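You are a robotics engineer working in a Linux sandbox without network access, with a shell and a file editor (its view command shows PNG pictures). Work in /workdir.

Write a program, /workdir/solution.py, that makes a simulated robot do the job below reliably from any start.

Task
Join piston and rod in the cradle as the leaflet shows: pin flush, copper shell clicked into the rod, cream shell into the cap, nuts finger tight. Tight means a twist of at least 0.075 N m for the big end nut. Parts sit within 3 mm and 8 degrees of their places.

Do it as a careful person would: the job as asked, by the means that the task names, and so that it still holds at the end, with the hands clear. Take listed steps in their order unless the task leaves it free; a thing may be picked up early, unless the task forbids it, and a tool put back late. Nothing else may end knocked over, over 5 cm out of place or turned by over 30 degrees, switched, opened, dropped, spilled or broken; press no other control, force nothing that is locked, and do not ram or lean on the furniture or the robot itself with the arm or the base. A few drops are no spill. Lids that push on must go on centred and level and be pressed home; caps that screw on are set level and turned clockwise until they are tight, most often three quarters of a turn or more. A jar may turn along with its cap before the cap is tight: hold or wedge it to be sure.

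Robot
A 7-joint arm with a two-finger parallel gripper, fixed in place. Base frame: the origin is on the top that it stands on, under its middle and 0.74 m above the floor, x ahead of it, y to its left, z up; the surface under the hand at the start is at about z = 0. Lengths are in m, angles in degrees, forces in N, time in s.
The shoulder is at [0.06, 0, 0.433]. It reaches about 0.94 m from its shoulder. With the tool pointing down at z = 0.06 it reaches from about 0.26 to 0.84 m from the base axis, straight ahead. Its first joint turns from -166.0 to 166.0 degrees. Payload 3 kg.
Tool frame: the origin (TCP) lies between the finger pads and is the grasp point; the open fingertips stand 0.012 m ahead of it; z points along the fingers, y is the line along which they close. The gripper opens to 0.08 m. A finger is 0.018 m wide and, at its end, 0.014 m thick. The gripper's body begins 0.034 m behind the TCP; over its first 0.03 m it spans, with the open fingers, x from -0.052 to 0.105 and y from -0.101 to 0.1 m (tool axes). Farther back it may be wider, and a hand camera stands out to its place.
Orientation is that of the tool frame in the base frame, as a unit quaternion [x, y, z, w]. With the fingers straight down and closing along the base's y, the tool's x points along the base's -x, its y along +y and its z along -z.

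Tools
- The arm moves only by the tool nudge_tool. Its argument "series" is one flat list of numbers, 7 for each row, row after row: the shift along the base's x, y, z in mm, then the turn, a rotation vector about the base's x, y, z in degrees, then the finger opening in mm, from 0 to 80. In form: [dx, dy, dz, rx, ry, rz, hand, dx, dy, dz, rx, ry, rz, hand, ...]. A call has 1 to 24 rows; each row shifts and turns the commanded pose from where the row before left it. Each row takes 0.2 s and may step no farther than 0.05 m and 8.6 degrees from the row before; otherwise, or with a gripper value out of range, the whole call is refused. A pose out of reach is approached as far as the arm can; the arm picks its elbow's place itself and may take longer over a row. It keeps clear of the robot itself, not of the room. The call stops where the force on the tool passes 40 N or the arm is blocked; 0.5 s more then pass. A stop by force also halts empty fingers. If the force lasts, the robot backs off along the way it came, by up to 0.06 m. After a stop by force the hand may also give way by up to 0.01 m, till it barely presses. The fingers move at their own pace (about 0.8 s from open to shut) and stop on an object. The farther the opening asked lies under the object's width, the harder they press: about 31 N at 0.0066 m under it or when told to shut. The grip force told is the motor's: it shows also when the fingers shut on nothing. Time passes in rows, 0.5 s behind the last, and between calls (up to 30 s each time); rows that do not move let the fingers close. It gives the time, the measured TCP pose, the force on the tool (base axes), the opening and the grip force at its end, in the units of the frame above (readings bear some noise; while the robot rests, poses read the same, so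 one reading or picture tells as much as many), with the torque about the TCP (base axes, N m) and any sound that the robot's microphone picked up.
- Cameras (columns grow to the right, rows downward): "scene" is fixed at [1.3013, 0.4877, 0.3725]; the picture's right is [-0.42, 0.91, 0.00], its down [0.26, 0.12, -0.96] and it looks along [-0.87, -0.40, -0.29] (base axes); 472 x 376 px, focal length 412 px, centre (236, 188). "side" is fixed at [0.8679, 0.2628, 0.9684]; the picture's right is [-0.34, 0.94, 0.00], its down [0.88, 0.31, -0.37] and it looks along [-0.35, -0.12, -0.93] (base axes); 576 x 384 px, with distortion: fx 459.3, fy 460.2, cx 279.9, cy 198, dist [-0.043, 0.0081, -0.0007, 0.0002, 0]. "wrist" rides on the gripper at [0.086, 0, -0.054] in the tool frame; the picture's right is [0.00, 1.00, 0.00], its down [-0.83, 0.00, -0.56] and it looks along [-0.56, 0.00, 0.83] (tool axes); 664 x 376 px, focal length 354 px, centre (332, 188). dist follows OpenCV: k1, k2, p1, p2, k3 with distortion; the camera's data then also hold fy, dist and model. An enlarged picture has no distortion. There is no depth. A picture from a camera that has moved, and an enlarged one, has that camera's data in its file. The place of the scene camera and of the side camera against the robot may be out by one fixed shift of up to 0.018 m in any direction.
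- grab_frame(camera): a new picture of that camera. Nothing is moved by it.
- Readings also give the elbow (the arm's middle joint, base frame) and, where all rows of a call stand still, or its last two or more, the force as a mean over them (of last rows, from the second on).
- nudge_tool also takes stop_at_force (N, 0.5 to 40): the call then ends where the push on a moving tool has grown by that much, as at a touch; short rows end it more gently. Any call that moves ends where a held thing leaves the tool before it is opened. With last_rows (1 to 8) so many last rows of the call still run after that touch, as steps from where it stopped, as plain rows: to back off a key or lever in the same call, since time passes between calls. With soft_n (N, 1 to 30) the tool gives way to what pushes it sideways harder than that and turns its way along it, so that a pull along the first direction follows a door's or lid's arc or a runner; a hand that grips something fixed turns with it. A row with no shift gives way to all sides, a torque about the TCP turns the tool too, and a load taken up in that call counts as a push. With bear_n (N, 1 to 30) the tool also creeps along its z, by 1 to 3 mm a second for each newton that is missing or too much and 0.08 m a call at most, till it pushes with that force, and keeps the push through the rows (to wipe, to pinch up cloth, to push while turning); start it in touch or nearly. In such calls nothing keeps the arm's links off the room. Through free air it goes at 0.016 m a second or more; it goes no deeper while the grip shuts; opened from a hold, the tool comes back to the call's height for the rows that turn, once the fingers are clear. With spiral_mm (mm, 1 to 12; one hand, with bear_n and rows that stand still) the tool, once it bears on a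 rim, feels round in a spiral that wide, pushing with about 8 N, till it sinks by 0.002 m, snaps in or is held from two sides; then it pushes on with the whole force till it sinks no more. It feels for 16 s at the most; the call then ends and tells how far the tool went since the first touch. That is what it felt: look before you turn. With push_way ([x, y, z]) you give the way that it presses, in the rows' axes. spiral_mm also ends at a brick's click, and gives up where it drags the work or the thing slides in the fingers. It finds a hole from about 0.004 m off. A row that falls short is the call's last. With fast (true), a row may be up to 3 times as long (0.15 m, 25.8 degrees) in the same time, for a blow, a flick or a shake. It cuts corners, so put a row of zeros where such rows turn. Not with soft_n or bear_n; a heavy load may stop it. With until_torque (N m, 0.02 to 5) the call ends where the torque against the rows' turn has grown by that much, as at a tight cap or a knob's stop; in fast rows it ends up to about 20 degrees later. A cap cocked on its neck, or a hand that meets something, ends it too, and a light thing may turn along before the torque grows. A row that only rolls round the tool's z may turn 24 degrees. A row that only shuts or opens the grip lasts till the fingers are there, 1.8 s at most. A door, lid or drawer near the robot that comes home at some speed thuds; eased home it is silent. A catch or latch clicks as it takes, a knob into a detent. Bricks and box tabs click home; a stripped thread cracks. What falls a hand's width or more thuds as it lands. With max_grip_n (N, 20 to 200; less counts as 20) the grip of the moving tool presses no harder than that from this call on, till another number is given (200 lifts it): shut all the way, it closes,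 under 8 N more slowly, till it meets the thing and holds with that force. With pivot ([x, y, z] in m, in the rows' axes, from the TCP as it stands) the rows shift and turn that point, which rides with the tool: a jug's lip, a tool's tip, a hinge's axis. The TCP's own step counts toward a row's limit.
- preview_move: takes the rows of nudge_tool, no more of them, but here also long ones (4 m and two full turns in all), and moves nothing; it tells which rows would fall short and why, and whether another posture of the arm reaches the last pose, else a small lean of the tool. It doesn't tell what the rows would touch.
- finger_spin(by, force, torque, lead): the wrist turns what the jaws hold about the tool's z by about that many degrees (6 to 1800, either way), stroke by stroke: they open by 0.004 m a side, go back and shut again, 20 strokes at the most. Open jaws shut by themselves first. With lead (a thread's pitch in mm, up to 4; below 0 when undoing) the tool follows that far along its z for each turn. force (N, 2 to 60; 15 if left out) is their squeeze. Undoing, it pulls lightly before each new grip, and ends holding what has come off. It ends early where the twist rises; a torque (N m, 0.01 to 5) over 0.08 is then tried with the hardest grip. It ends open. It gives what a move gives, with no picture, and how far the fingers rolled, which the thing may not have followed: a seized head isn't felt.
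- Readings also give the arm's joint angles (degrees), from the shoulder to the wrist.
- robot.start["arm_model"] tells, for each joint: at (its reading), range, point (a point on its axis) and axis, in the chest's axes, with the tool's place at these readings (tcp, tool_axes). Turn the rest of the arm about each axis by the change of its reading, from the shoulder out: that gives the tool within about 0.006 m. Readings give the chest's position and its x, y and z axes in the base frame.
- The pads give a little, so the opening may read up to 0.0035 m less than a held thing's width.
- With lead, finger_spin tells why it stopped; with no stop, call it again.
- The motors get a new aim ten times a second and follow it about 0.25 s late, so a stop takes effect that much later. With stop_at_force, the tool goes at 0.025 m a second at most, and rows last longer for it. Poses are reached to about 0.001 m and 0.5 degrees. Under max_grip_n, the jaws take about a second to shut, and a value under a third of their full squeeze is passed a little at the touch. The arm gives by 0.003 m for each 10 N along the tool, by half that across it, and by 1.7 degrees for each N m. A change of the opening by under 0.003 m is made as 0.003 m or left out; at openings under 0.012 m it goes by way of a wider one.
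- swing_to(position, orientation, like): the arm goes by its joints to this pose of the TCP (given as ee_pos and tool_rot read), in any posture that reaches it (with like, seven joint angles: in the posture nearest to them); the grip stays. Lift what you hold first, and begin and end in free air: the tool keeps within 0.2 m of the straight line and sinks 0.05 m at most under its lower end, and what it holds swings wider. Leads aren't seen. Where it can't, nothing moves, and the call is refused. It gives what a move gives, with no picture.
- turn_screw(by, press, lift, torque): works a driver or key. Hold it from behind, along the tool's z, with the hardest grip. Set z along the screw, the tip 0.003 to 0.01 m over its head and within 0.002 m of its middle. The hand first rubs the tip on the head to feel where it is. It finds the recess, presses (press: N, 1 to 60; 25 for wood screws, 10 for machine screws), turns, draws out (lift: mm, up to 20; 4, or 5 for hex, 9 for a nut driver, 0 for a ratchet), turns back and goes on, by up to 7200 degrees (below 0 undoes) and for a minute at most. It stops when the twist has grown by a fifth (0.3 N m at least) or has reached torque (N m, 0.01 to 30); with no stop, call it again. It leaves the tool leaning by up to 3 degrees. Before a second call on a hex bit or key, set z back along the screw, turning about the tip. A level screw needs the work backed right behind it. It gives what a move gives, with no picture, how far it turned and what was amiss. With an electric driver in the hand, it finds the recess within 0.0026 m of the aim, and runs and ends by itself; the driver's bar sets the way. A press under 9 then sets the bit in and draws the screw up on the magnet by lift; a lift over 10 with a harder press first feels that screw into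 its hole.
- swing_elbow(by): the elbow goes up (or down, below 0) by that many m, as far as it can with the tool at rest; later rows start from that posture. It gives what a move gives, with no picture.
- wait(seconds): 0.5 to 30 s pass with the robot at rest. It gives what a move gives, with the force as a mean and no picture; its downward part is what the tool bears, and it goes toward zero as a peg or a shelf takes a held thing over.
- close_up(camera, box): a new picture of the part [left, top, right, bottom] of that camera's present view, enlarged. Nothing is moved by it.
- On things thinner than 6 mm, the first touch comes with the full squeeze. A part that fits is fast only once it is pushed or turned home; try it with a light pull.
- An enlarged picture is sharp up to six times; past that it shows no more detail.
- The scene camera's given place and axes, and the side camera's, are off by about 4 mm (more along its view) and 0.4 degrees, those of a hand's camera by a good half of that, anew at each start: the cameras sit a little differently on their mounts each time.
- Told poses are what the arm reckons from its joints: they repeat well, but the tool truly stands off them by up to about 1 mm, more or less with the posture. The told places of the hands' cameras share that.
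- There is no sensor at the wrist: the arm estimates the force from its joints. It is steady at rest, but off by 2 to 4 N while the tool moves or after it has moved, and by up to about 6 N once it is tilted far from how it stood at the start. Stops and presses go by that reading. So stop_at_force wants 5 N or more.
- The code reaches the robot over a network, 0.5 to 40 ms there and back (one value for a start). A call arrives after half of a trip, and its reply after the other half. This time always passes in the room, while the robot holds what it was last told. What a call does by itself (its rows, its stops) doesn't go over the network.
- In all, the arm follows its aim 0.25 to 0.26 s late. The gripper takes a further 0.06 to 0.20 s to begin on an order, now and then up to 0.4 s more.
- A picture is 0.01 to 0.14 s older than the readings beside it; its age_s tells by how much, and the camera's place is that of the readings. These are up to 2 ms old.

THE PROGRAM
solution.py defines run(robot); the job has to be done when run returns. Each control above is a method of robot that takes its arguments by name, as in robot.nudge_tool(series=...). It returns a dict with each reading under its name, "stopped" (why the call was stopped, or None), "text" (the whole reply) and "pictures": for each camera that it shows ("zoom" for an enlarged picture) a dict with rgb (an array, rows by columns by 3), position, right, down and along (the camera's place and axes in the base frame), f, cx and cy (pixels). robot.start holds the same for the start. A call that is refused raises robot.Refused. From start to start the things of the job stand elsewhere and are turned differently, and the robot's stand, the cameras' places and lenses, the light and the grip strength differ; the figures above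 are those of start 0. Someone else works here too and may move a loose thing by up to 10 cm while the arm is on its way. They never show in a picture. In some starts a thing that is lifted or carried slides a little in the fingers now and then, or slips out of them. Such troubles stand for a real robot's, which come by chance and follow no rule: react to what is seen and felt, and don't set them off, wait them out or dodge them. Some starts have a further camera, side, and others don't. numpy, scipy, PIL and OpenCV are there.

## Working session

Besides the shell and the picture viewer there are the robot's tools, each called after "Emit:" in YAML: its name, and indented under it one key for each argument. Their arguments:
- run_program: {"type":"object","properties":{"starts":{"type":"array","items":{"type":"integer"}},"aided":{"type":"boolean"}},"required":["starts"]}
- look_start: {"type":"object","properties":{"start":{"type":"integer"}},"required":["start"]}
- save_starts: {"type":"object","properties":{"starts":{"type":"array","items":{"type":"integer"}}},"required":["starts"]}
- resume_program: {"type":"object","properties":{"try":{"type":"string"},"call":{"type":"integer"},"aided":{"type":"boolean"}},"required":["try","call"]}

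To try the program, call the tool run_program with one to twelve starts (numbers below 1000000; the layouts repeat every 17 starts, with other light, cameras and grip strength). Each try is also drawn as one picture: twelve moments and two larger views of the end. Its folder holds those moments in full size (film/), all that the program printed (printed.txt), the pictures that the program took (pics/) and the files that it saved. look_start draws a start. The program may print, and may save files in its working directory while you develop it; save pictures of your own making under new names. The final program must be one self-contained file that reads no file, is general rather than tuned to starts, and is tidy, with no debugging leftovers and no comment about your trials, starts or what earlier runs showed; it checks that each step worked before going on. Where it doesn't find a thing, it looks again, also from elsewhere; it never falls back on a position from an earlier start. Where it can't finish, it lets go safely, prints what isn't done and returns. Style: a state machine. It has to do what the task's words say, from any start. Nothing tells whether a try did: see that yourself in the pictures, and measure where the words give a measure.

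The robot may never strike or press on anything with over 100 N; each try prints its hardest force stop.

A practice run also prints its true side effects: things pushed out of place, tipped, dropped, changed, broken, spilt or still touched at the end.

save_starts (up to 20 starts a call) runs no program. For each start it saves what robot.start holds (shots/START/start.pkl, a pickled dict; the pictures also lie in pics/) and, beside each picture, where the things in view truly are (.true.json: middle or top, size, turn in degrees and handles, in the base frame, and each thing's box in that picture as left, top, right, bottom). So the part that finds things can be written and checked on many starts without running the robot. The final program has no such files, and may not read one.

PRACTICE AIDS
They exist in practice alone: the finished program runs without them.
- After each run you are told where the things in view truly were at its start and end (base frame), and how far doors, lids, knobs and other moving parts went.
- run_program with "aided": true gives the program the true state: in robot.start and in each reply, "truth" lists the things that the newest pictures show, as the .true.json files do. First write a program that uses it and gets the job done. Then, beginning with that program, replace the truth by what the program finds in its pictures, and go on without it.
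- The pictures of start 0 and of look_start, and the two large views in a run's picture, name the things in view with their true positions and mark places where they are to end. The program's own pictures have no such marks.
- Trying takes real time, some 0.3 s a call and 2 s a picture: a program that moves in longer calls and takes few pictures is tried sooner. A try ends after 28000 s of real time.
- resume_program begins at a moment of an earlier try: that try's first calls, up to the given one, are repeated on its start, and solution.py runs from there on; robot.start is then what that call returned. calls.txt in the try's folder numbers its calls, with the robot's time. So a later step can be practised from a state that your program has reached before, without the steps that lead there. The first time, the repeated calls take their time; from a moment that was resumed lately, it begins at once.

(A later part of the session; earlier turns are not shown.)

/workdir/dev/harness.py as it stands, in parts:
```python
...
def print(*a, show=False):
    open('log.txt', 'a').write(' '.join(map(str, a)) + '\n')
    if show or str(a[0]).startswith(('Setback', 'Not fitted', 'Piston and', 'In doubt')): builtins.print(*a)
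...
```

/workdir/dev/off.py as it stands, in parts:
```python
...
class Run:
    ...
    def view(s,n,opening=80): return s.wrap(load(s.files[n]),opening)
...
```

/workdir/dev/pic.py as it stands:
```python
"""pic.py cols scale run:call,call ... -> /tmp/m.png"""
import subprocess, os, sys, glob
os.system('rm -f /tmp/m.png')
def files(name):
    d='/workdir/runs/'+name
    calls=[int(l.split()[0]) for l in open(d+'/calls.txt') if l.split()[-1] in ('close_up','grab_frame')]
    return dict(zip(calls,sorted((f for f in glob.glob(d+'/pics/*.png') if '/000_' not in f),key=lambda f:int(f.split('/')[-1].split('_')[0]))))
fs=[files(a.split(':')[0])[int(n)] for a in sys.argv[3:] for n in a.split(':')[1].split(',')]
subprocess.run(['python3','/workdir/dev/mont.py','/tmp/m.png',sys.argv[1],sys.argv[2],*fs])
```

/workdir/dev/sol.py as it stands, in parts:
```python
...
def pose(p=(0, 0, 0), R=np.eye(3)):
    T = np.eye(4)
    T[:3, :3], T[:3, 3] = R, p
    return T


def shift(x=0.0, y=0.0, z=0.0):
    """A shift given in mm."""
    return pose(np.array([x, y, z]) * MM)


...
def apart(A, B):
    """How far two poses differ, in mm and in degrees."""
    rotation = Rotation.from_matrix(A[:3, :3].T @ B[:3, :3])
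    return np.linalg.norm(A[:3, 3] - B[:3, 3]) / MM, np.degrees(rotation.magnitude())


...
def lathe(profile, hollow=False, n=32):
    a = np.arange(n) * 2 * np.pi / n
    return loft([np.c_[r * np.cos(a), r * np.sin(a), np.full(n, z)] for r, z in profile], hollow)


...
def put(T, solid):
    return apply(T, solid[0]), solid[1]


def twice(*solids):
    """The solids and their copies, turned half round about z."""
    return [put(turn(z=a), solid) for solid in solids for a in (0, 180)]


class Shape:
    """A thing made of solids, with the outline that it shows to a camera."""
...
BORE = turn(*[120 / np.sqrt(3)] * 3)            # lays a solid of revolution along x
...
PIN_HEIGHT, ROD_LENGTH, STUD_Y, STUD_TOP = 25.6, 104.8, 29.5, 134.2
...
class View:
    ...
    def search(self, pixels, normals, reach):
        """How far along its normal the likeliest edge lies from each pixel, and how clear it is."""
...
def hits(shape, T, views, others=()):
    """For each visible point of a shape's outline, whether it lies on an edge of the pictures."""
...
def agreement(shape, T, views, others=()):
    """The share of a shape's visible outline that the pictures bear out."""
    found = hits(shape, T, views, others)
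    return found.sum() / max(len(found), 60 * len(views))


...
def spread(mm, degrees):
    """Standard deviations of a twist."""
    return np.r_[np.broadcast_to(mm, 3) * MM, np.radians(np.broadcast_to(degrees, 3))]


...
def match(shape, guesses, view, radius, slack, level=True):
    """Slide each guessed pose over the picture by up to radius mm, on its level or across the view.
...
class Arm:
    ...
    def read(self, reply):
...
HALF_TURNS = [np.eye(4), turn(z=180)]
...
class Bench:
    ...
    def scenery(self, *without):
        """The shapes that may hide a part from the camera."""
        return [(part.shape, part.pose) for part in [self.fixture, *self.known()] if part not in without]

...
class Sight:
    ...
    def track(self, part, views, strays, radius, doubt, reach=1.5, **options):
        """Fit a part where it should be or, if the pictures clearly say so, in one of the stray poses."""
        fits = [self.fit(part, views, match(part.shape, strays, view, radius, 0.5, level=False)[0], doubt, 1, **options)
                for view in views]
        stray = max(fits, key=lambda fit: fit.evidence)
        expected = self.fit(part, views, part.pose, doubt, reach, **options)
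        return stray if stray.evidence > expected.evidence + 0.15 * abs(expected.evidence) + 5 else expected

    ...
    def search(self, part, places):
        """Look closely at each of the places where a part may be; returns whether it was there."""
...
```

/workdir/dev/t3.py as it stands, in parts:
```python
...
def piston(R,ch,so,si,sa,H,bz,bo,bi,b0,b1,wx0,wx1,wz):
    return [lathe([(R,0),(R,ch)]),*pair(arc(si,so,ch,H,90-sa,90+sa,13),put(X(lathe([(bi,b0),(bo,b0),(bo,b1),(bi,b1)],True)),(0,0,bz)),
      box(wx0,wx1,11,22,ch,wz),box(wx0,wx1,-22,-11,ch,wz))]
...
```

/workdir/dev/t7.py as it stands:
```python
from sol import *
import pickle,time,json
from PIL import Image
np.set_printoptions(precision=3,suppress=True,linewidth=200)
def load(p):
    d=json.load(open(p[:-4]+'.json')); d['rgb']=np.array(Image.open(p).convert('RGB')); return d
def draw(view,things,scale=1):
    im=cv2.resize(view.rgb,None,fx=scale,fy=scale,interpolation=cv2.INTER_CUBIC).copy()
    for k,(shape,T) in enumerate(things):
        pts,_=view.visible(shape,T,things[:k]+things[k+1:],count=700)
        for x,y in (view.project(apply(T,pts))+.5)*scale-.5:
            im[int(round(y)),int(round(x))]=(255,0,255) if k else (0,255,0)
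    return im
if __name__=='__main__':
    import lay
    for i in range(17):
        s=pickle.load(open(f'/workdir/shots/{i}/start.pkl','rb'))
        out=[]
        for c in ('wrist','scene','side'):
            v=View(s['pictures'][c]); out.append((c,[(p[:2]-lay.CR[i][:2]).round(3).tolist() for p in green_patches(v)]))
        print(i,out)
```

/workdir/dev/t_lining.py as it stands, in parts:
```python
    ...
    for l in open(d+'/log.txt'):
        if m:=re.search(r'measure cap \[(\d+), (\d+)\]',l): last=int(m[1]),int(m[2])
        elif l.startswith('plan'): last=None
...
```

```bash
cd /workdir; cat src/e_bench.py; cat dev/harness.py dev/r_drop.py dev/off.py
```

```text
# ------------------------------------------------------------------------------------- bench

@dataclass(eq=False)
class Grasp:
    tool: np.ndarray            # the tool's pose in the part's frame
    width: float                # mm between the pads
    cost: float
    skew: tuple = (0, 0, 0)     # the turn by which the pads stand off square until they shut

    @property
    def taking(self):
        return self.tool @ turn(*self.skew)

    @property
    def opening(self):
        slant = np.radians(abs(self.skew[2]))
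        return min(self.width / np.cos(slant) + 18 * np.tan(slant) + 10, 80)


def fan(centre, width, depths, cost=0.0, angles=range(0, 360, 4)):
    """Grasps that close along the y of a frame in a part, from all round and with the camera on either side.

    The tool stays back from the frame's origin by one of the depths; the first ones are the best.
    """
    return [Grasp(centre @ turn(y=180 + a) @ shift(z=-back) @ turn(z=roll), width, cost + 0.4 * rank)
            for a in angles for rank, back in enumerate(depths) for roll in (0, 180)]


ALONG_BORE = turn(z=90)
UPRIGHT, UPSIDE_DOWN, ON_FACE, ON_FLANK = np.eye(4), turn(y=180), turn(y=90), turn(x=90)
HALF_TURNS = [np.eye(4), turn(z=180)]


@dataclass(eq=False)
class Part:
    name: str
    shape: Shape
    rests: list             # the ways that it can lie, beginning with the one that it is first wanted in
    twins: list             # turns that leave it looking the same
    grasps: list            # grasps by which it can be fitted
    other_grasps: list      # grasps that only serve to lay it down differently
    pose: np.ndarray = None
    engaged: bool = False   # whether it has been left in its place, to be driven home or checked
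    fitted: bool = False

    @property
    def middle(self):
        return apply(self.pose, self.shape.middle)


def shell(name):
    by_faces = [grasp for a in range(-75, 76, 15) for grasp in
                fan(turn(x=a) @ shift(z=-21.5) @ ALONG_BORE, 19.6, [5, 9, 12], 0.5, range(-60, 61, 10))]
    by_wall = [grasp for a in range(-60, 61, 20) for grasp in
               fan(turn(x=a) @ shift(z=-19.45) @ ON_FLANK, 4.1, [4, 8], 4, (70, 90, 110, 250, 270, 290))]
    return Part(name, SHELL, [UPRIGHT, ON_FACE, UPSIDE_DOWN], HALF_TURNS,
                fan(shift(z=-21.5) @ ALONG_BORE, 19.6, [13.2], angles=[0]),
                by_faces + by_wall + fan(shift(z=-2), 43, [0, 4, 7, 12, 16], angles=range(0, 360, 6)))


def nut(name):
    flats = [turn(z=a) for a in range(0, 180, 60)]
    return Part(name, NUT, [UPRIGHT, ON_FLANK], [turn(y=a) @ turn(z=b) for a in (0, 180) for b in range(0, 360, 60)],
                [grasp for T in flats for grasp in fan(T, 13, [13.5], angles=[0, 180])],
                [grasp for T in flats for grasp in fan(T, 13, [7, 9.5, 12]) + fan(T @ ALONG_BORE, 15, [7, 9.5], 0.5)
                 + fan(T @ ALONG_BORE, 15, [12], 1.3, [*range(-60, 61, 4), *range(120, 241, 4)])]
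                + fan(ON_FLANK, NUT_HEIGHT, [7, 9.5, 12], 0.5, range(0, 360, 10)))


class Bench:
    """What is known about the cradle and the parts."""

    def __init__(self):
        self.fixture = Part('cradle', CRADLE, [], [], [], [])
        self.board = None           # the frame of the board and the table: the cradle's, as it was first found
        self.suspects = Boxes()     # where a part that is being looked for may stand
        self.piston = Part('piston', PISTON, [UPRIGHT, ON_FLANK, UPSIDE_DOWN], HALF_TURNS,
                           fan(shift(z=PIN_HEIGHT) @ ALONG_BORE, 54, [3, 6]),
                           [grasp for a in range(-70, 71, 14) for grasp in
                            fan(shift(z=32) @ turn(z=a), min(62, 69 - abs(a) / 6), [0, 5], 0.5 + abs(a) / 25)])
        self.rod = Part('rod', ROD, [ON_FACE, turn(x=103)], HALF_TURNS,
                        fan(shift(z=60), 25.8, [5]) + fan(shift(z=62) @ ALONG_BORE, 13, [5], 2),
                        fan(shift(z=96), 73, [5], 1) + fan(shift(z=40), 22.5, [5], 1.5)
                        + fan(shift(z=44) @ ALONG_BORE, 13, [5, 9], 2.5))
        self.pin = Part('pin', PIN, [UPRIGHT, ON_FACE], [turn(z=a) @ turn(x=b) for a in (0, 180) for b in (0, -10, 10)],
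                        [grasp for x in (-24, 24) for grasp in fan(shift(x=x), 16, [6, 7.5], angles=range(-44, 45, 4))],
                        [grasp for x in (0, -22, 22) for grasp in fan(shift(x=x), 16, [6, 7.5], abs(x) / 22)]
                        + fan(ALONG_BORE, PIN_LENGTH, [7.5, 10, 12], 1))
        self.copper, self.cream = shell('copper shell'), shell('cream shell')
        self.cap = Part('cap', CAP, [UPSIDE_DOWN, ON_FACE, UPRIGHT], HALF_TURNS,
                        fan(shift(z=9.8), 74.8, [5, 7]),
                        fan(shift(z=22) @ ALONG_BORE, 20, [3, 7], 0.5)
                        + [grasp for y in (-29, 29) for closing, width in [(ALONG_BORE, 20), (ON_FLANK, CAP_HEIGHT)]
                           for grasp in fan(shift(y=y, z=9.8) @ closing, width, [4, 8], 1, range(0, 360, 8))])
        self.nuts = [nut('first nut'), nut('second nut')]
        self.parts = [self.piston, self.rod, self.cap, self.pin, self.copper, self.cream, *self.nuts]   # large first

    @property
    def cradle(self):
        return self.fixture.pose

    def known(self, *without):
        return [part for part in self.parts if part.pose is not None and part not in without]

    def missing(self):
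        return [part for part in self.parts if part.pose is None and not part.fitted]

    @contextmanager
    def supposing(self, places):
        """The bench as it would be with some parts in other places."""
        before = {part: part.pose for part in places}
        for part, place in places.items():
            part.pose = place
        try:
            yield
        finally:
            for part, place in before.items():
                part.pose = place

    def move_cradle(self, place):
        motion = place @ inverse(self.cradle)
        for part in [self.fixture, *(part for part in self.known() if part.engaged or part.fitted)]:
            part.pose = motion @ part.pose

    def supports(self):
        return (TABLE + BOARD).at(self.board)

    def things(self, *without):
        """The boxes of all that is known to stand on the table and the board."""
        furniture = STAND + (RAILS + LEAFLET).at(self.board) + (FIXTURE + BOLTS).at(self.cradle)
        return sum((part.shape.boxes.at(part.pose) for part in self.known(*without)), furniture)

    def obstacles(self, *without):
        """All that the arm has to keep off, with the room that missing parts might take."""
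        unknown = (CLUTTER if self.missing() else CHOCKS).at(self.board) + self.suspects
        return self.supports() + self.things(*without) + unknown

    def scenery(self, *without):
        """The shapes that may hide a part from the camera."""
        return [(part.shape, part.pose) for part in [self.fixture, *self.known()] if part not in without]

    def ground(self, points):
        """The height of the table, the board or the cradle's plate under some points."""
        def within(frame, half):
            return (np.abs(apply(inverse(frame), points)[..., :2]) < np.array(half) * MM).all(-1)

        under = [within(self.cradle, (80, 80)), within(self.board @ shift(y=-20), (310, 150))]
        return self.board[2, 3] + np.select(under, [PLATE_TOP, BOARD_TOP]) * MM

    def peril(self, points):
        """How likely a part that fell from some points would be to go over the table's front edge."""
        _, y, z = np.moveaxis(apply(inverse(self.board), points) / MM, -1, 0)
        return np.exp(-np.maximum(y - TABLE_FRONT, 0) / (10 + 0.3 * np.abs(z)))

    def rested(self, shape, T):
        """One or more poses, raised or lowered until the shape touches what is under it."""
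        corners = shape.hull @ np.swapaxes(T[..., :3, :3], -1, -2) + T[..., None, :3, 3]
        T = T.copy()
        T[..., 2, 3] += (self.ground(corners) - corners[..., 2]).max(-1)
        return T

    def elevation(self, shape, T):
        """How high a shape is over the ground."""
        return max((T - self.rested(shape, T))[2, 3], 0)

    def lying(self, part, spot, anyhow=False):
        """The poses in which a part may lie at a spot: in one of its rests or, if asked for, tilted as well."""
        ups = None if anyhow else [rest[2, :3] for rest in part.rests]
        return self.rested(part.shape, pose(spot) @ attitudes(part.shape, ups))

    def free_spots(self, part, count=6):
        """Roomy places on the board within easy reach, each with its cost."""
        grid = product(range(-260, 261, 20), range(-130, 71, 20))
        spots = np.array([self.board @ shift(x, y, BOARD_TOP) for x, y in grid])
        things, size = self.things(part), part.shape.radius / MM
        low, high = (Boxes([[-1, 1, -1, 1, z, z + 50]]).gap(spots, things) for z in (1, 100))
        reach = np.hypot(spots[:, 0, 3] - 0.06, spots[:, 1, 3])
        costs = (4 * np.exp((size - low) / 20) + 6 * np.exp(-high / 80) + ((reach - 0.48) / 0.15) ** 2
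                 + 2 * np.linalg.norm(spots[:, :3, 3] - part.middle, axis=1) + np.where(low > size + 3, 0, np.inf))
        chosen = []
        while len(chosen) < count and np.isfinite(costs.min()):
            chosen.append((costs.min(), spots[costs.argmin(), :3, 3]))
            costs[np.linalg.norm(spots[:, :3, 3] - chosen[-1][1], axis=1) < 0.07] = np.inf
        return chosen

    def perches(self, part, fall, count=12):
        """The poses in which a part that fell from some pose may be caught on top of things, the nearest first."""
        things, found = self.things(part), []
        for x, y in sorted(product(range(-40, 41, 10), repeat=2), key=lambda aside: np.hypot(*aside)):
            way = np.array([shift(x, y, z) @ fall for z in range(15, -int(fall[2, 3] / MM), -3)])
            blocked = part.shape.boxes.gap(way, things) < -1
            for T in way[:-1][blocked[1:] > blocked[:-1]]:
                if self.elevation(part.shape, T) > 6 * MM and all(apart(T, other)[0] > 19 for other in found):
                    found.append(T)
        return found[:count]

    def buried(self, part):
        """Whether the middle of a part lies deep inside one that is fitted."""
        fitted = sum((other.shape.boxes.at(other.pose) for other in self.known(part) if other.fitted), Boxes())
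        return Boxes([0] * 6).gap(pose(part.middle), fitted)[0] < -4

    def settled(self, part):
        """The part's pose without what a picture cannot tell: a round part's roll and a flat one's slight tilt."""
        T, up = part.pose, part.pose[2, :3]
        if part.shape is PIN:
            return T @ turn(x=np.degrees(np.arctan2(-up[1], up[2])))
        if part.shape is SHELL and abs(up[0]) < 0.1:
            rests = [unit(up * [0, 1, 1])]
        else:
            rests = [(rest @ twin)[2, :3] for rest in part.rests for twin in part.twins]
        nearest = min(rests, key=lambda rest: angle(rest, up))
        if angle(nearest, up) > 3:
            return T
        about = pose(part.shape.middle)
        return T @ about @ aligning(nearest, up) @ inverse(about)


# ======================= dev harness
import pickle, time, os, sys, traceback
from PIL import Image
np.set_printoptions(precision=2, suppress=True, linewidth=200)
BASE_CALLS = 0
class Proxy:
    def __init__(self, robot, n):
        self._r, self.n, self.start, self.Refused = robot, n, robot.start, robot.Refused
        self.truth = {}
    def __getattr__(self, name):
        def f(**a):
            self.n += 1
            t = time.time()
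            r = getattr(self._r, name)(**a)
            if name not in ('close_up', 'grab_frame'):
                ser = np.reshape(a['series'], (-1, 7)) if 'series' in a else None
                opts = {k: v for k, v in a.items() if k not in ('series', 'position', 'orientation', 'like')}
                std = ('clock', 'ee_pos', 'tool_rot', 'force', 'wrist_torque', 'opening', 'grasp_force', 'joint', 'elbow', 'chest', 'truth', 'mean force', 'stops so far')
                extra = [l for l in r['text'].splitlines() if not l.startswith(std) and l != r['stopped']]
                if VERBOSE and name != 'swing_to' or extra or r['stopped']:
                    print(f' #{self.n} {name}', '' if ser is None else f'{ser[:, :6].sum(0)} g{ser[-1, 6]:.0f}', opts or '',
                      np.array(r['ee_pos']) * 1000, 'F', r['force'], 'T', r['wrist_torque'], f"o{r['opening']*1000:.1f}/{r['grasp_force']}",
                      np.round(r['joint angles']).astype(int).tolist() if name == 'swing_to' else '', (r['stopped'] or '').replace('the force on the tool changed by as much as was asked; the commanded pose now lies on the row', 'FORCE')[:200], extra or '')
            return r
        return f
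VERBOSE = False
def draw(view, things):
    im = np.uint8(np.clip(np.exp(view.tone) - 20, 0, 255))
    for k, (shape, T) in enumerate(things):
        pts, _ = view.visible(shape, T, things[:k] + things[k + 1:], count=500)
        for x, y in view.project(apply(T, pts)):
            im[int(round(y)), int(round(x))] = (255, 0, 255) if k else (0, 255, 0)
    return im
_picture = Arm.picture
def picture(self, *a, **k):
    v = _picture(self, *a, **k); v.n = self.robot.n; return v
Arm.picture = picture
def overlay(self, part, views, T):
    for v in views:
        Image.fromarray(draw(v, [(part.shape, T)] + self.bench.scenery(part))).save(f'ov_{v.n:04d}.jpg', quality=90)
_track = Sight.track
def track(self, part, views, *a, **k):
    f = _track(self, part, views, *a, **k)
    d = inverse(part.pose) @ f.pose
    print(f'  track {part.name} {[v.n for v in views]} {f.agreement:.2f}/{f.evidence:.0f} moved', (apply(d, part.shape.middle) - part.shape.middle) / MM, Rotation.from_matrix(d[:3, :3]).as_rotvec(degrees=True), 'sway', (views[-1].pose - views[-1].nominal)[:3, 3] / MM)
    overlay(self, part, views, f.pose)
    return f
Sight.track = track
_measure = Sight.measure
def measure(self, part):
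    before = part.middle
    try: views = _measure(self, part)
    except Setback as e:
        print('  measure failed', e, self.arm.robot.n, apply(inverse(self.bench.cradle), before) / MM); raise
    o = self.bench.scenery(part)
    print(f'  measure {part.name} {[v.n for v in views]} {agreement(part.shape, part.pose, views, o):.2f}/{evidence(part.shape, part.pose, views, o):.0f}', apply(inverse(self.bench.cradle), part.middle) / MM, 'up', part.pose[2, :3], 'moved', (part.middle - before) / MM)
    overlay(self, part, views, part.pose)
    return views
Sight.measure = measure
_fit_cradle = Sight.fit_cradle
def fit_cradle(self, T):
    f = _fit_cradle(self, T); print('  cradle', self.arm.robot.n, round(f.agreement, 2), f.pose[:3, 3] / MM, round(self.heading(f.pose), 1)); return f
Sight.fit_cradle = fit_cradle
def save(job):
    a = job.arm
    pickle.dump(dict(start={k: v for k, v in a.robot.start.items() if k != 'truth'}, corr=a.correction, aim=a.aim, grip=a.grip, cradle=job.bench.cradle, board=job.bench.board,
        parts=[(p.pose, p.fitted) for p in job.bench.parts], solids=[p.shape.solids if len(p.shape.solids) != len(q.shape.solids) else None for p, q in zip(job.bench.parts, Bench().parts)]), open(f'state_{a.robot.n}.pkl', 'wb'))
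    print('== saved', a.robot.n, 't', a.reply['clock'], 'real', round(time.time() - T0), 'cpu', round(time.process_time()))
T0 = time.time()
def begin(robot, cls, path=None):
    if not path:
        return cls(Proxy(robot, 0))
    st = pickle.load(open('/workdir/runs/' + path, 'rb'))
    p = Proxy(robot, int(path.split('_')[-1][:-4])); now = p.start; p.start = st['start']
    job = cls(p); job.arm.read(now); job.arm.correction, job.arm.aim, job.arm.grip, job.bench.fixture.pose = st['corr'], st['aim'], st['grip'], st['cradle']
    for part, (T, f) in zip(job.bench.parts, st['parts']): part.pose, part.fitted = T, f
    for part, s in zip(job.bench.parts, st['solids']):
        if s: part.shape = Shape(s)
    job.oriented = True; job.bench.board = st.get('board', st['cradle'])
    for part in job.bench.parts: part.engaged = part.fitted
    return job
def from_truth(job, things):
    b = job.bench; nuts = list(b.nuts)
    names = {'slipper piston': b.piston, 'forged rod': b.rod, 'big end cap': b.cap, 'copper rod shell': b.copper, 'cream cap shell': b.cream, 'bright piston pin': b.pin}
    h = job.sight.heading(b.cradle)
    for t in things:
        p = nuts.pop() if t['name'] == 'big end nut' else names.get(t['name'])
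        if not p: continue
        R = turn(z=t['yaw']) @ p.rests[0]
        if p is b.rod: R = turn(z=h + (t['yaw'] - h - 83 + 90) % 180 - 90) @ ON_FACE
        if p is b.pin: R = turn(z=h)
        p.pose = pose(t['centre']) @ R @ pose(-p.shape.middle)
class Dev(Job):
    def choose(self):
        if getattr(self, 'saved', None) != self.arm.robot.n: save(self)
        self.saved = self.arm.robot.n
        return super().choose()
    def fetch(self):
        p = self.plan
        print('plan', type(self.task).__name__, self.task.part.name, f'cost {p.cost:.1f} w{p.grasp.width} skew {p.grasp.skew} tilt {tilt_of(p.tools[0]):.0f} > {tilt_of(p.tools[1]):.0f}', np.degrees(p.pick_posture).round(), np.degrees(p.place_posture).round())
        return super().fetch()
    def recover(self):
        if self.rounds['setbacks'] >= MAX_SETBACKS: return self.leave
        return super().recover()
MAX_SETBACKS = 16
def run(robot):
    try: begin(robot, Dev).run()
    except Exception: print(traceback.format_exc(), show=True)
def why(job, tools, opening, touched, without=()):
    b = job.bench
    obs = dict(table=TABLE.at(b.cradle), board=BOARD.at(b.cradle), stand=STAND, **{n: B.at(b.cradle) for n, B in dict(rails=RAILS, chocks=CHOCKS, fixture=FIXTURE, bolts=BOLTS, leaflet=LEAFLET).items()}, **{p.name: p.shape.boxes.at(p.pose) for p in b.known(*without)})
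    for T in tools:
        out = [(bn, n, round(float(g), 1)) for bn, body in dict(hand=HAND, wrist=WRIST, fingers=fingers(opening)).items() for n, B in obs.items()
               if (g := body.gap(T, B)[0]) < 2.5 and not (bn == 'fingers' and (n in [p.name for p in touched] or n in ('table', 'board') and g > -1.5))]
        print('   ', out, job.arm.kinematics.postures(T, b.obstacles(*without))[1])
import builtins
_log = []
def print(*a, show=False):
    open('log.txt', 'a').write(' '.join(map(str, a)) + '\n')
    if show or str(a[0]).startswith(('Setback', 'Not fitted', 'Piston and', 'In doubt')): builtins.print(*a)
_redness = redness
def redness(v, T):
    r = _redness(v, T); print('  redness', round(float(r), 2)); return r

def wrap(cls, name, after):
    old = getattr(cls, name)
    def new(self, *a, **k):
        r = old(self, *a, **k); after(self, r, *a, **k); return r
    setattr(cls, name, new)
wrap(Arm, 'press', lambda s, r, target, force: print('press', (s.pose - target)[:3, 3] / MM, s.force, s.heard))
wrap(Hand, 'push', lambda s, r, *p, **k: print('push', s.part.name, round(r, 2), round(apart(s.part.pose, p[-1])[1], 1)))
wrap(Step, 'inspect', lambda s, r, *a: print('inspect', s.part.name, *r))
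wrap(RunNut, 'spin', lambda s, r, by: print('spin', round(by), (inverse(s.seats()[0]) @ s.arm.pose)[:3, 3] / MM, round(s.roll(s.arm.pose)), round(np.degrees(s.arm.q[6]))))
wrap(RunNut, 'locate', lambda s, r: print('nut at', (inverse(s.seats()[0]) @ s.part.pose)[:3, 3] / MM, round(s.roll(s.part.pose), 1)))
_fit = Sight.fit
def fit(self, part, views, *a, **k):
    f = _fit(self, part, views, *a, **k)
    if part is self.bench.fixture and self.bench.board is not None and len(views) == 1:
        print('  cradle fit', views[0].n, f'{f.agreement:.2f}/{f.evidence:.0f}', np.array(apart(self.bench.cradle, f.pose))); overlay(self, part, views, f.pose)
    return f
Sight.fit = fit
wrap(Bench, 'move_cradle', lambda s, r, T: print('cradle moved to', T[:3, 3] / MM, round(np.degrees(np.arctan2(T[1, 0], T[0, 0])), 2)))

# practice: let parts go on purpose over the cradle and recover
MAX_SETBACKS = 30
class Dropper(Dev):
    PATIENCE = 14
    def fetch(self):
        task = self.task; key = ('drops', task.part.name)
        if isinstance(task, LayDown) or self.rounds[key] >= DROPS.get(task.part.name, 0): return super().fetch()
        self.rounds[key] += 1
        self.hand.pick(task.part, self.plan); self.hand.carry(self.plan.path[0], self.plan.place_posture)
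        rng = np.random.default_rng([int(self.bench.board[1, 3] * 1e4) % 1000, self.arm.robot.n])
        aside = np.r_[rng.uniform(-12, 12, 2), 0] * MM
        if task.part.name == 'cap' and self.rounds[key] == 1: aside = self.bench.cradle[:3, :3] @ [0, -0.085, 0.02]
        self.hand.move(moved(self.plan.path[0], aside))
        self.arm.set_grip(80); self.hand.part = None
        raise Lost(task.part, 'was let go for practice')
    def trace_fall(self):
        part = self.fall[0]; r = super().trace_fall()
        if part.pose is not None: print('perched', part.name, self.arm.robot.n, (apply(inverse(self.bench.cradle), part.middle) / MM).round(), part.pose[2, :3], show=True)
        return r
DROPS = {'piston': 1, 'rod': 1, 'cap': 2, 'copper shell': 1, 'cream shell': 1, 'second nut': 1}
def run(robot):
    try: begin(robot, Dropper).run()
    except Exception: print(traceback.format_exc(), show=True)
"""offline access to a run's pictures: R=Run('023_start9'); R.view(55), R.mosaic(26), R.bench"""
import glob, json, pickle, sys, time
sys.path.insert(0,'/workdir/dev')
from sol import *
from PIL import Image
from t7 import load, draw
np.set_printoptions(precision=2, suppress=True, linewidth=200)
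class Run:
    def __init__(s, name, state=None):
        s.d='/workdir/runs/'+name
        s.calls=[int(l.split()[0]) for l in open(s.d+'/calls.txt') if l.split()[-1] in ('close_up','grab_frame')]
        s.files=dict(zip(s.calls,sorted((f for f in glob.glob(s.d+'/pics/*.png') if '/000_' not in f),key=lambda f:int(f.split('/')[-1].split('_')[0]))))
        fs=sorted(glob.glob(s.d+'/state_*.pkl'),key=lambda f:int(f.split('_')[-1][:-4]))
        s.st=pickle.load(open(s.d+f'/state_{state}.pkl' if state else fs[-1],'rb'))
        s.bench=Bench(); s.bench.fixture.pose=s.bench.board=s.st['cradle']
        for p,(T,f) in zip(s.bench.parts,s.st['parts']): p.pose,p.fitted=T,f
        for p,x in zip(s.bench.parts,s.st.get('solids',[])):
            if x: p.shape=Shape(x)
        s.sight=Sight(None,s.bench)
    def wrap(s,p,opening=80):
        v=View(p,s.st['corr']); v.rgb=np.uint8(np.clip(p['rgb'],0,255)); v.hand=fingers(opening).grown(0.4).at(inverse(MOUNT@s.st['corr'])); return v
    def view(s,n,opening=80): return s.wrap(load(s.files[n]),opening)
    def mosaics(s): 
        out=[];skip=0
        for n in s.calls:
            if n>skip and all(n+k in s.files for k in range(4)): out.append(n+3); skip=n+3
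        return out
    def mosaic(s,n):
        t=[load(s.files[k]) for k in range(n-3,n+1)]
        halves=[stitch(*[x['rgb'].swapaxes(0,1) for x in t[k:k+2]]).swapaxes(0,1) for k in (0,2)]
        return s.wrap({**t[0],'rgb':stitch(*halves)})
def show(items,out='/tmp/m.png',cols=3,crop=None):
    ims=[]
    for v,things in items:
        rgb=v.rgb; v.rgb=np.uint8(np.clip(255*(np.clip(rgb,0,255)/255)**0.7,0,255)); im=draw(v,things); v.rgb=rgb
        if im.shape[1]>700:
            x,y=np.clip(v.project(apply(things[0][1],things[0][0].middle)).astype(int),[166,94],v.size-[166,94])
            im=cv2.resize(im[y-94:y+94,x-166:x+166],None,fx=2,fy=2,interpolation=cv2.INTER_NEAREST)
        ims.append(im)
    while len(ims)%cols: ims.append(ims[0]*0)
    Image.fromarray(np.vstack([np.hstack(ims[k:k+cols]) for k in range(0,len(ims),cols)])).save(out)
```

```bash
cd /workdir; python3 dev/pic.py 3 0.6 040_start717:287,290,844 041_start724:380,385 040_start408:1013; cat src/a_geometry.py | sed -n '1,252p'
```

```text
"""Join a piston and its connecting rod in the cradle, as the leaflet shows.

The parts are found and measured by fitting their outlines to pictures of the hand camera.
A state machine then fetches, fits and checks them one after the other.
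Poses are 4 x 4 matrices in m; the dimensions of the parts and of the hand are written in mm.
"""
import re
from collections import Counter
from contextlib import contextmanager, suppress
from dataclasses import dataclass
from functools import cache
from itertools import islice, product

import cv2
import numpy as np
from scipy.spatial import ConvexHull
from scipy.spatial.transform import Rotation

MM = 1e-3
EX, EY, EZ = np.eye(3)


# ---------------------------------------------------------------------------------- geometry

def pose(p=(0, 0, 0), R=np.eye(3)):
    T = np.eye(4)
    T[:3, :3], T[:3, 3] = R, p
    return T


def shift(x=0.0, y=0.0, z=0.0):
    """A shift given in mm."""
    return pose(np.array([x, y, z]) * MM)


def turn(x=0.0, y=0.0, z=0.0):
    """A turn given as a rotation vector in degrees."""
    return pose(R=Rotation.from_rotvec([x, y, z], degrees=True).as_matrix())


def twist(v):
    """The pose of a small shift (m) and turn (rad)."""
    return pose(v[:3], Rotation.from_rotvec(v[3:]).as_matrix())


def inverse(T):
    return pose(-T[:3, :3].T @ T[:3, 3], T[:3, :3].T)


def apply(T, X):
    return np.asarray(X) @ T[:3, :3].T + T[:3, 3]


def moved(T, by):
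    return pose(T[:3, 3] + by, T[:3, :3])


def unit(v):
    return v / np.linalg.norm(v, axis=-1, keepdims=True)


def angle(a, b):
    return np.degrees(np.arccos(np.clip(unit(a) @ unit(b), -1, 1)))


def apart(A, B):
    """How far two poses differ, in mm and in degrees."""
    rotation = Rotation.from_matrix(A[:3, :3].T @ B[:3, :3])
    return np.linalg.norm(A[:3, 3] - B[:3, 3]) / MM, np.degrees(rotation.magnitude())


def aligning(a, b):
    """The smallest turn that takes the direction a to b."""
    return pose(R=Rotation.align_vectors([b], [a])[0].as_matrix())


class Boxes:
    """Oriented boxes that stand in for things in collision tests."""

    def __init__(self, spans=()):
        spans = np.reshape(spans, (-1, 3, 2)) * MM
        self.half = (spans[..., 1] - spans[..., 0]) / 2
        self.frames = np.reshape([pose(c) for c in spans.mean(2)], (-1, 4, 4))

    @classmethod
    def of(cls, frames, half):
        boxes = cls()
        boxes.frames, boxes.half = frames, half
        return boxes

    def at(self, T):
        return Boxes.of(T @ self.frames, self.half)

    def grown(self, by):
        return Boxes.of(self.frames, self.half + by * MM)

    def __add__(self, other):
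        return Boxes.of(np.concatenate([self.frames, other.frames]), np.concatenate([self.half, other.half]))

    def gap(self, poses, other):
        """For each pose of these boxes, how far (mm, at least) they stay from all the other boxes."""
        return self.gaps(poses, other).min(1, initial=1000)

    def gaps(self, poses, other):
        """For each pose of these boxes, how far they stay from each of the other boxes."""
        poses = np.reshape(poses, (-1, 1, 4, 4))
        if len(poses) > 200:
            return np.vstack([self.gaps(half, other) for half in np.array_split(poses, 2)])
        frames = poses @ self.frames
        back = other.frames[:, :3, :3].transpose(0, 2, 1)
        R = back @ frames[:, :, None, :3, :3]
        t = (back @ (frames[:, :, None, :3, 3] - other.frames[:, :3, 3])[..., None])[..., 0]
        a, b = np.broadcast_to(self.half[:, None], t.shape), np.broadcast_to(other.half, t.shape)
        gaps = (np.abs(t) - b - (np.abs(R) @ a[..., None])[..., 0]).max(-1)
        near = gaps < 0.04
        R, t, a, b = R[near], t[near], a[near], b[near]
        own = R.transpose(0, 2, 1)
        axes = np.concatenate([own] + [np.cross(own, e) for e in np.eye(3)], 1)
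        length = np.linalg.norm(axes, axis=2)
        reach = np.abs(axes @ R) @ a[..., None] + np.abs(axes) @ b[..., None]
        along = (np.abs(axes @ t[..., None]) - reach)[..., 0] / np.maximum(length, 1e-3)
        gaps[near] = np.maximum(gaps[near], np.where(length > 1e-3, along, -1).max(1))
        return gaps.min(1, initial=1.0) / MM

    def block(self, eye, points):
        """Which of the points a box hides from the eye."""
        if len(points) > 4000:
            return np.concatenate([self.block(eye, half) for half in np.array_split(points, 2)])
        axes = self.frames[:, :3, :3]
        origin = ((eye - self.frames[:, None, :3, 3]) @ axes)
        way = (points - eye) @ axes + 1e-12
        low, high = (-self.half[:, None] - origin) / way, (self.half[:, None] - origin) / way
        enter, leave = np.minimum(low, high).max(2), np.maximum(low, high).min(2)
        return ((enter < leave) & (enter < 1) & (leave > 0)).any(0)


def loft(rings, hollow=False):
    """A solid through rings of points; a hollow one leads from the last ring back to the first."""
    rings = np.asarray(rings, float)
    k, n = rings.shape[:2]
    faces = [[i * n + j, i * n + (j + 1) % n, (i + 1) % k * n + (j + 1) % n, (i + 1) % k * n + j]
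             for i in range(k if hollow else k - 1) for j in range(n)]
    if not hollow:
        faces += [list(range(n))[::-1], list(range((k - 1) * n, k * n))]
    return rings.reshape(-1, 3) * MM, faces


def prism(outline, z0, z1):
    return loft([[(x, y, z) for x, y in outline] for z in (z0, z1)])


def block(x0, x1, y0, y1, z0, z1):
    return prism([(x0, y0), (x1, y0), (x1, y1), (x0, y1)], z0, z1)


def lathe(profile, hollow=False, n=32):
    a = np.arange(n) * 2 * np.pi / n
    return loft([np.c_[r * np.cos(a), r * np.sin(a), np.full(n, z)] for r, z in profile], hollow)


def tube(r0, r1, z0, z1, n=32):
    return lathe([(r0, z0), (r1, z0), (r1, z1), (r0, z1)], True, n)


def arc(r0, r1, z0, z1, start, end, n=17):
    section = [(r0, z0), (r1, z0), (r1, z1), (r0, z1)]
    return loft([[(r * np.cos(a), r * np.sin(a), z) for r, z in section]
                 for a in np.radians(np.linspace(start, end, n))])


def rounded_square(half, radius):
    corners = enumerate([(1, 1), (-1, 1), (-1, -1), (1, -1)])
    return [(sx * (half - radius) + radius * np.cos(a), sy * (half - radius) + radius * np.sin(a))
            for q, (sx, sy) in corners for a in np.linspace(q, q + 1, 4) * np.pi / 2]


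def put(T, solid):
    return apply(T, solid[0]), solid[1]


def twice(*solids):
    """The solids and their copies, turned half round about z."""
    return [put(turn(z=a), solid) for solid in solids for a in (0, 180)]


class Shape:
    """A thing made of solids, with the outline that it shows to a camera."""

    def __init__(self, solids, boxes=None):
        self.solids = solids
        triangles, edges, normals, first = [], [], [], 0
        for corners, faces in solids:
            areas = np.array([np.cross(corners[f], corners[np.roll(f, -1)]).sum(0) for f in faces])
            outward = int(np.sign(sum(n @ corners[f[0]] for n, f in zip(areas, faces))))
            sides = {}
            for normal, face in zip(outward * unit(areas), faces):
                face = [first + i for i in face]
                triangles += [[face[0], *face[i:i + 2]][::outward] for i in range(1, len(face) - 1)]
                for ends in zip(face, face[1:] + face[:1]):
                    sides.setdefault(tuple(sorted(ends)), []).append(normal)
            edges += sides
            normals += sides.values()
            first += len(corners)
        self.corners = np.vstack([corners for corners, _ in solids])
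        self.triangles, self.edges = self.corners[np.array(triangles)], self.corners[np.array(edges)]
        self.normals = np.array(normals)
        self.sharp = (self.normals[:, 0] * self.normals[:, 1]).sum(1) < 0.8
        self.boxes = boxes or Boxes([np.c_[corners.min(0), corners.max(0)] / MM for corners, _ in solids])
        self.hull = self.corners[ConvexHull(self.corners).vertices]
        self.middle = (self.corners.min(0) + self.corners.max(0)) / 2
        self.radius = np.linalg.norm(self.corners - self.middle, axis=1).max()
        self.girth = self.lines(self.middle + 0.2)[2].sum()
        self.sketches = {}

    def joined(self, other, T):
        return Shape(self.solids + [put(T, solid) for solid in other.solids], self.boxes + other.boxes.at(T))

    def hides(self, eye, points):
        """Which of the points lie behind or inside this shape, seen from the eye."""
        a, b, c = (self.triangles - eye).transpose(1, 0, 2)
        normal = np.cross(b - a, c - a)
        height = (normal * a).sum(1)
        a, b, c, normal, height = (v[height < 0].astype(np.float32) for v in (a, b, c, normal, height))
        rays = (points - eye - 0.3 * MM * unit(points - eye)).astype(np.float32)
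        hit = rays @ normal.T < height
        for p, q in ((a, b), (b, c), (c, a)):
            hit &= rays @ np.cross(p, q).T <= 0
        return hit.any(1)

    def lines(self, eye, creases=True):
        """The ends of the rims and creases that face the eye, and their lengths as it sees them."""
        front = np.einsum('eij,ej->ei', self.normals, eye - self.edges[:, 0]) > 0
        shown = (front[:, 0] != front[:, 1]) | (creases & self.sharp & front.any(1))
        start, end = self.edges[shown].transpose(1, 0, 2)
        return start, end, np.linalg.norm(np.cross(end - start, unit(start - eye)), axis=1) + 1e-9

    def outline(self, eye, count, creases=True):
        """Evenly spaced points, about count in all, on the lines that the eye sees, and the lines' directions there."""
        start, end, lengths = self.lines(eye, creases)
        total = np.cumsum(lengths)
        marks = np.arange(0, total[-1], (self.girth if creases else total[-1]) / count)
        k = np.searchsorted(total, marks).clip(0, len(total) - 1)
        points = end[k] + ((total[k] - marks) / lengths[k])[:, None] * (start[k] - end[k])
        seen = ~self.hides(eye, points)
        return points[seen], unit(end - start)[k[seen]]

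    def sketch(self, eye):
        """A coarse outline, shared by nearby places of the eye."""
        key = tuple(np.round(unit(eye - self.middle) * 7))
        if key not in self.sketches:
            self.sketches[key] = self.outline(self.middle + unit(np.array(key)) * 0.25, 200)
        return self.sketches[key]
```

View /tmp/m.png

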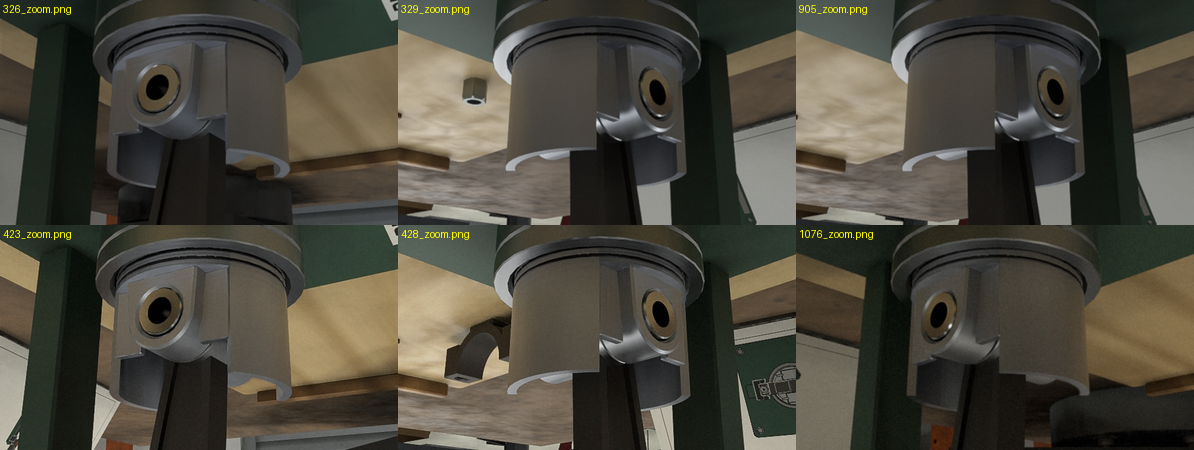

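```bash
cd /workdir; ./build.sh; cat build.sh; cat > dev/t_hole.py <<'E'
from off import *
import re, os
HOLE = Shape(twice(put(BORE, lathe([(4.3, 26.7), (4.3, 26.8)]))))
STR=[shift(x=x) for x in range(-36, 37)]
for f in sorted(glob.glob('/workdir/runs/04[0189]_*/log.txt')):
    L=open(f).read().splitlines(); name=f.split('/')[-2]
    for i,l in enumerate(L):
        if l.startswith('inspect pin'):
            a,b=map(int,re.search(r'\[(\d+), (\d+)\]',L[i-1]).groups())
            st=max(n for n in (int(s.split('_')[-1][:-4]) for s in glob.glob(os.path.dirname(f)+'/state_*.pkl')) if n<a)
            R=Run(name,st); B=R.bench
            views=[R.view(a,60),R.view(b,60)]
            B.pin.pose=B.piston.pose@shift(z=PIN_HEIGHT)
            doubt=spread([3,.1,.1],.1)
            s=R.sight.track(B.pin,views,B.pin.pose@np.array(STR),1.25,doubt,hosts=[B.piston,B.rod])
            o=B.scenery(B.pin)
            h=[hits(HOLE,s.pose,[v],o) for v in views]
            print(name,a,f'{s.agreement:.2f}',[(len(x),round(float(x.mean()),2)) for x in h], round(agreement(HOLE,s.pose,views,o),2),flush=True)
E
cd dev; time python3 t_hole.py
```

```text
#!/bin/bash
cd /workdir
cat src/*.py "$@" > solution.py
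cat src/*.py > dev/sol.py
040_start408 403 0.80 [(275, 0.69), (246, 0.44)] 0.57
040_start408 1013 0.74 [(247, 0.69), (246, 0.69)] 0.69
040_start616 241 0.87 [(276, 0.85), (247, 0.7)] 0.78
040_start715 308 0.82 [(275, 0.75), (246, 0.56)] 0.66
040_start715 1115 0.59 [(274, 0.09), (247, 0.69)] 0.37
040_start717 287 0.61 [(275, 0.83), (246, 0.0)] 0.44
040_start717 844 0.83 [(246, 0.57), (247, 0.87)] 0.72
040_start719 280 0.88 [(276, 0.92), (246, 0.92)] 0.92
040_start719 720 0.83 [(275, 0.8), (246, 0.87)] 0.83
040_start722 271 0.88 [(275, 0.83), (246, 0.96)] 0.89
040_start722 740 0.79 [(275, 0.63), (247, 1.0)] 0.8
040_start723 230 0.83 [(276, 0.59), (246, 0.84)] 0.71
040_start723 730 0.75 [(276, 0.37), (246, 0.78)] 0.56
041_start714 425 0.87 [(246, 0.8), (246, 0.93)] 0.86
041_start714 956 0.82 [(246, 0.62), (246, 0.6)] 0.61
041_start716 243 0.89 [(276, 0.95), (246, 0.85)] 0.9
041_start716 637 0.82 [(246, 0.84), (247, 0.95)] 0.89
041_start718 300 0.87 [(275, 0.96), (246, 0.76)] 0.86
041_start718 725 0.72 [(247, 0.85), (246, 0.67)] 0.76
041_start720 231 0.89 [(275, 0.88), (247, 0.69)] 0.79
041_start720 714 0.67 [(275, 0.48), (247, 0.9)] 0.68
041_start721 239 0.93 [(275, 1.0), (246, 0.85)] 0.93
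041_start721 679 0.76 [(275, 0.45), (247, 0.84)] 0.64
041_start724 380 0.72 [(276, 0.43), (245, 0.0)] 0.23
041_start724 924 0.79 [(276, 0.36), (245, 0.49)] 0.42
041_start727 302 0.88 [(247, 0.85), (246, 0.94)] 0.9
041_start727 856 0.84 [(246, 0.8), (246, 1.0)] 0.9
041_start730 322 0.91 [(276, 0.85), (245, 0.91)] 0.88
041_start730 1157 0.82 [(276, 0.74), (245, 0.94)] 0.84
048_start0 560 0.90 [(272, 0.97), (251, 0.75)] 0.86
048_start0 1452 0.70 [(272, 0.36), (251, 0.53)] 0.45
048_start11 641 0.83 [(270, 1.0), (252, 0.48)] 0.75
048_start11 1340 0.60 [(251, 0.25), (244, 0.38)] 0.31
048_start14 570 0.91 [(276, 0.93), (246, 0.9)] 0.92
048_start15 588 0.87 [(274, 0.12), (247, 0.32)] 0.21
048_start16 638 0.79 [(276, 0.54), (245, 0.47)] 0.51
048_start16 1726 0.87 [(276, 0.64), (246, 0.6)] 0.62
048_start2 574 0.84 [(271, 0.88), (250, 0.48)] 0.69
048_start2 1403 0.58 [(271, 0.26), (251, 0.47)] 0.36
048_start7 457 0.84 [(274, 0.89), (242, 0.81)] 0.85
049_start1 480 0.87 [(273, 0.66), (249, 0.68)] 0.67
049_start10 510 0.79 [(247, 0.49), (247, 0.81)] 0.65
049_start10 1727 0.65 [(276, 0.17), (245, 0.99)] 0.56
049_start3 618 0.54 [(247, 0.0), (246, 0.0)] 0.0
049_start4 549 0.83 [(273, 0.77), (243, 0.9)] 0.83
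049_start5 451 0.85 [(273, 0.68), (249, 0.61)] 0.65Traceback (most recent call last):
  File "/workdir/dev/t_hole.py", line 12, in <module>
    views=[R.view(a,60),R.view(b,60)]
           ~~~~~~^^^^^^
  File "/workdir/dev/off.py", line 22, in view
    def view(s,n,opening=80): return s.wrap(load(s.files[n]),opening)
                                                 ~~~~~~~^^^
KeyError: 2413

real	0m48.510s
user	1m11.691s
sys	0m0.348s
```

```bash
cd /workdir; cat > dev/t_hole.py <<'E'
from off import *
import re, os
HOLE = Shape([put(BORE, lathe([(4.3, 26.7), (4.3, 26.8)]))])
for f in sorted(glob.glob('/workdir/runs/04[0189]_*/log.txt')):
    L=open(f).read().splitlines(); name=f.split('/')[-2]
    for i,l in enumerate(L):
        if l.startswith('inspect pin'):
            a,b=map(int,re.search(r'\[(\d+), (\d+)\]',L[i-1]).groups())
            st=max(n for n in (int(s.split('_')[-1][:-4]) for s in glob.glob(os.path.dirname(f)+'/state_*.pkl')) if n<a)
            R=Run(name,st); B=R.bench
            if b not in R.files: continue
            views=[R.view(a,60),R.view(b,60)]
            seat=B.piston.pose@shift(z=PIN_HEIGHT); out=[]
            for v in views:
                end=max((seat@t for t in HALF_TURNS),key=lambda T:T[:3,0]@(v.eye-T[:3,3]))
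                T=match(HOLE,[end],v,2.5,0.3,level=False)[0]
                out.append((round(float(agreement(HOLE,T,[v])),2),round(float(apart(T,end)[0]),1)))
            print(name,a,out,flush=True)
E
cd dev; time python3 t_hole.py
```

```text
040_start408 403 [(1.0, 0.8), (1.0, 0.8)]
040_start408 1013 [(1.0, 1.1), (1.0, 0.7)]
040_start616 241 [(1.0, 0.6), (1.0, 0.7)]
040_start715 308 [(1.0, 1.1), (1.0, 1.2)]
040_start715 1115 [(1.0, 2.5), (1.0, 0.4)]
040_start717 287 [(1.0, 0.2), (1.0, 1.7)]
040_start717 844 [(1.0, 0.8), (1.0, 0.4)]
040_start719 280 [(1.0, 0.4), (1.0, 1.1)]
040_start719 720 [(1.0, 1.0), (1.0, 0.9)]
040_start722 271 [(1.0, 1.2), (1.0, 1.1)]
040_start722 740 [(1.0, 1.8), (1.0, 0.6)]
040_start723 230 [(1.0, 1.2), (1.0, 0.8)]
040_start723 730 [(1.0, 1.8), (1.0, 0.6)]
041_start714 425 [(1.0, 0.4), (1.0, 0.4)]
041_start714 956 [(1.0, 1.2), (1.0, 1.0)]
041_start716 243 [(1.0, 0.6), (1.0, 0.9)]
041_start716 637 [(1.0, 0.8), (1.0, 1.0)]
041_start718 300 [(0.99, 1.0), (1.0, 0.8)]
041_start718 725 [(1.0, 0.7), (1.0, 1.5)]
041_start720 231 [(1.0, 0.4), (1.0, 1.2)]
041_start720 714 [(1.0, 1.5), (1.0, 0.6)]
041_start721 239 [(1.0, 0.4), (1.0, 1.2)]
041_start721 679 [(1.0, 1.7), (1.0, 1.4)]
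041_start724 380 [(1.0, 1.0), (1.0, 1.7)]
041_start724 924 [(1.0, 2.0), (1.0, 1.5)]
041_start727 302 [(1.0, 0.8), (1.0, 0.8)]
041_start727 856 [(1.0, 1.2), (1.0, 0.6)]
041_start730 322 [(1.0, 0.6), (1.0, 0.6)]
041_start730 1157 [(1.0, 1.3), (1.0, 0.7)]
048_start0 560 [(1.0, 1.3), (1.0, 0.8)]
048_start0 1452 [(1.0, 2.5), (0.98, 0.7)]
048_start11 641 [(1.0, 0.2), (1.0, 1.6)]
048_start11 1340 [(0.89, 1.5), (1.0, 1.4)]
048_start14 570 [(1.0, 0.2), (1.0, 1.1)]
048_start15 588 [(1.0, 1.3), (1.0, 1.6)]
048_start16 638 [(1.0, 0.5), (1.0, 1.2)]
048_start16 1726 [(1.0, 1.1), (1.0, 0.3)]
048_start2 574 [(1.0, 0.8), (0.99, 1.6)]
048_start2 1403 [(1.0, 1.7), (0.97, 0.6)]
048_start7 457 [(1.0, 1.2), (1.0, 0.9)]
049_start1 480 [(1.0, 1.0), (1.0, 1.8)]
049_start10 510 [(1.0, 0.8), (1.0, 1.1)]
049_start10 1727 [(1.0, 2.4), (1.0, 0.7)]
049_start3 618 [(0.38, 3.3), (0.43, 2.7)]
049_start4 549 [(1.0, 0.2), (1.0, 1.2)]
049_start5 451 [(1.0, 0.3), (1.0, 1.0)]
049_start6 686 [(1.0, 1.2), (1.0, 1.0)]
049_start8 666 [(1.0, 1.4), (1.0, 1.0)]
049_start9 525 [(1.0, 0.8), (1.0, 0.4)]
real	0m28.314s
user	0m28.115s
sys	0m0.343s
```

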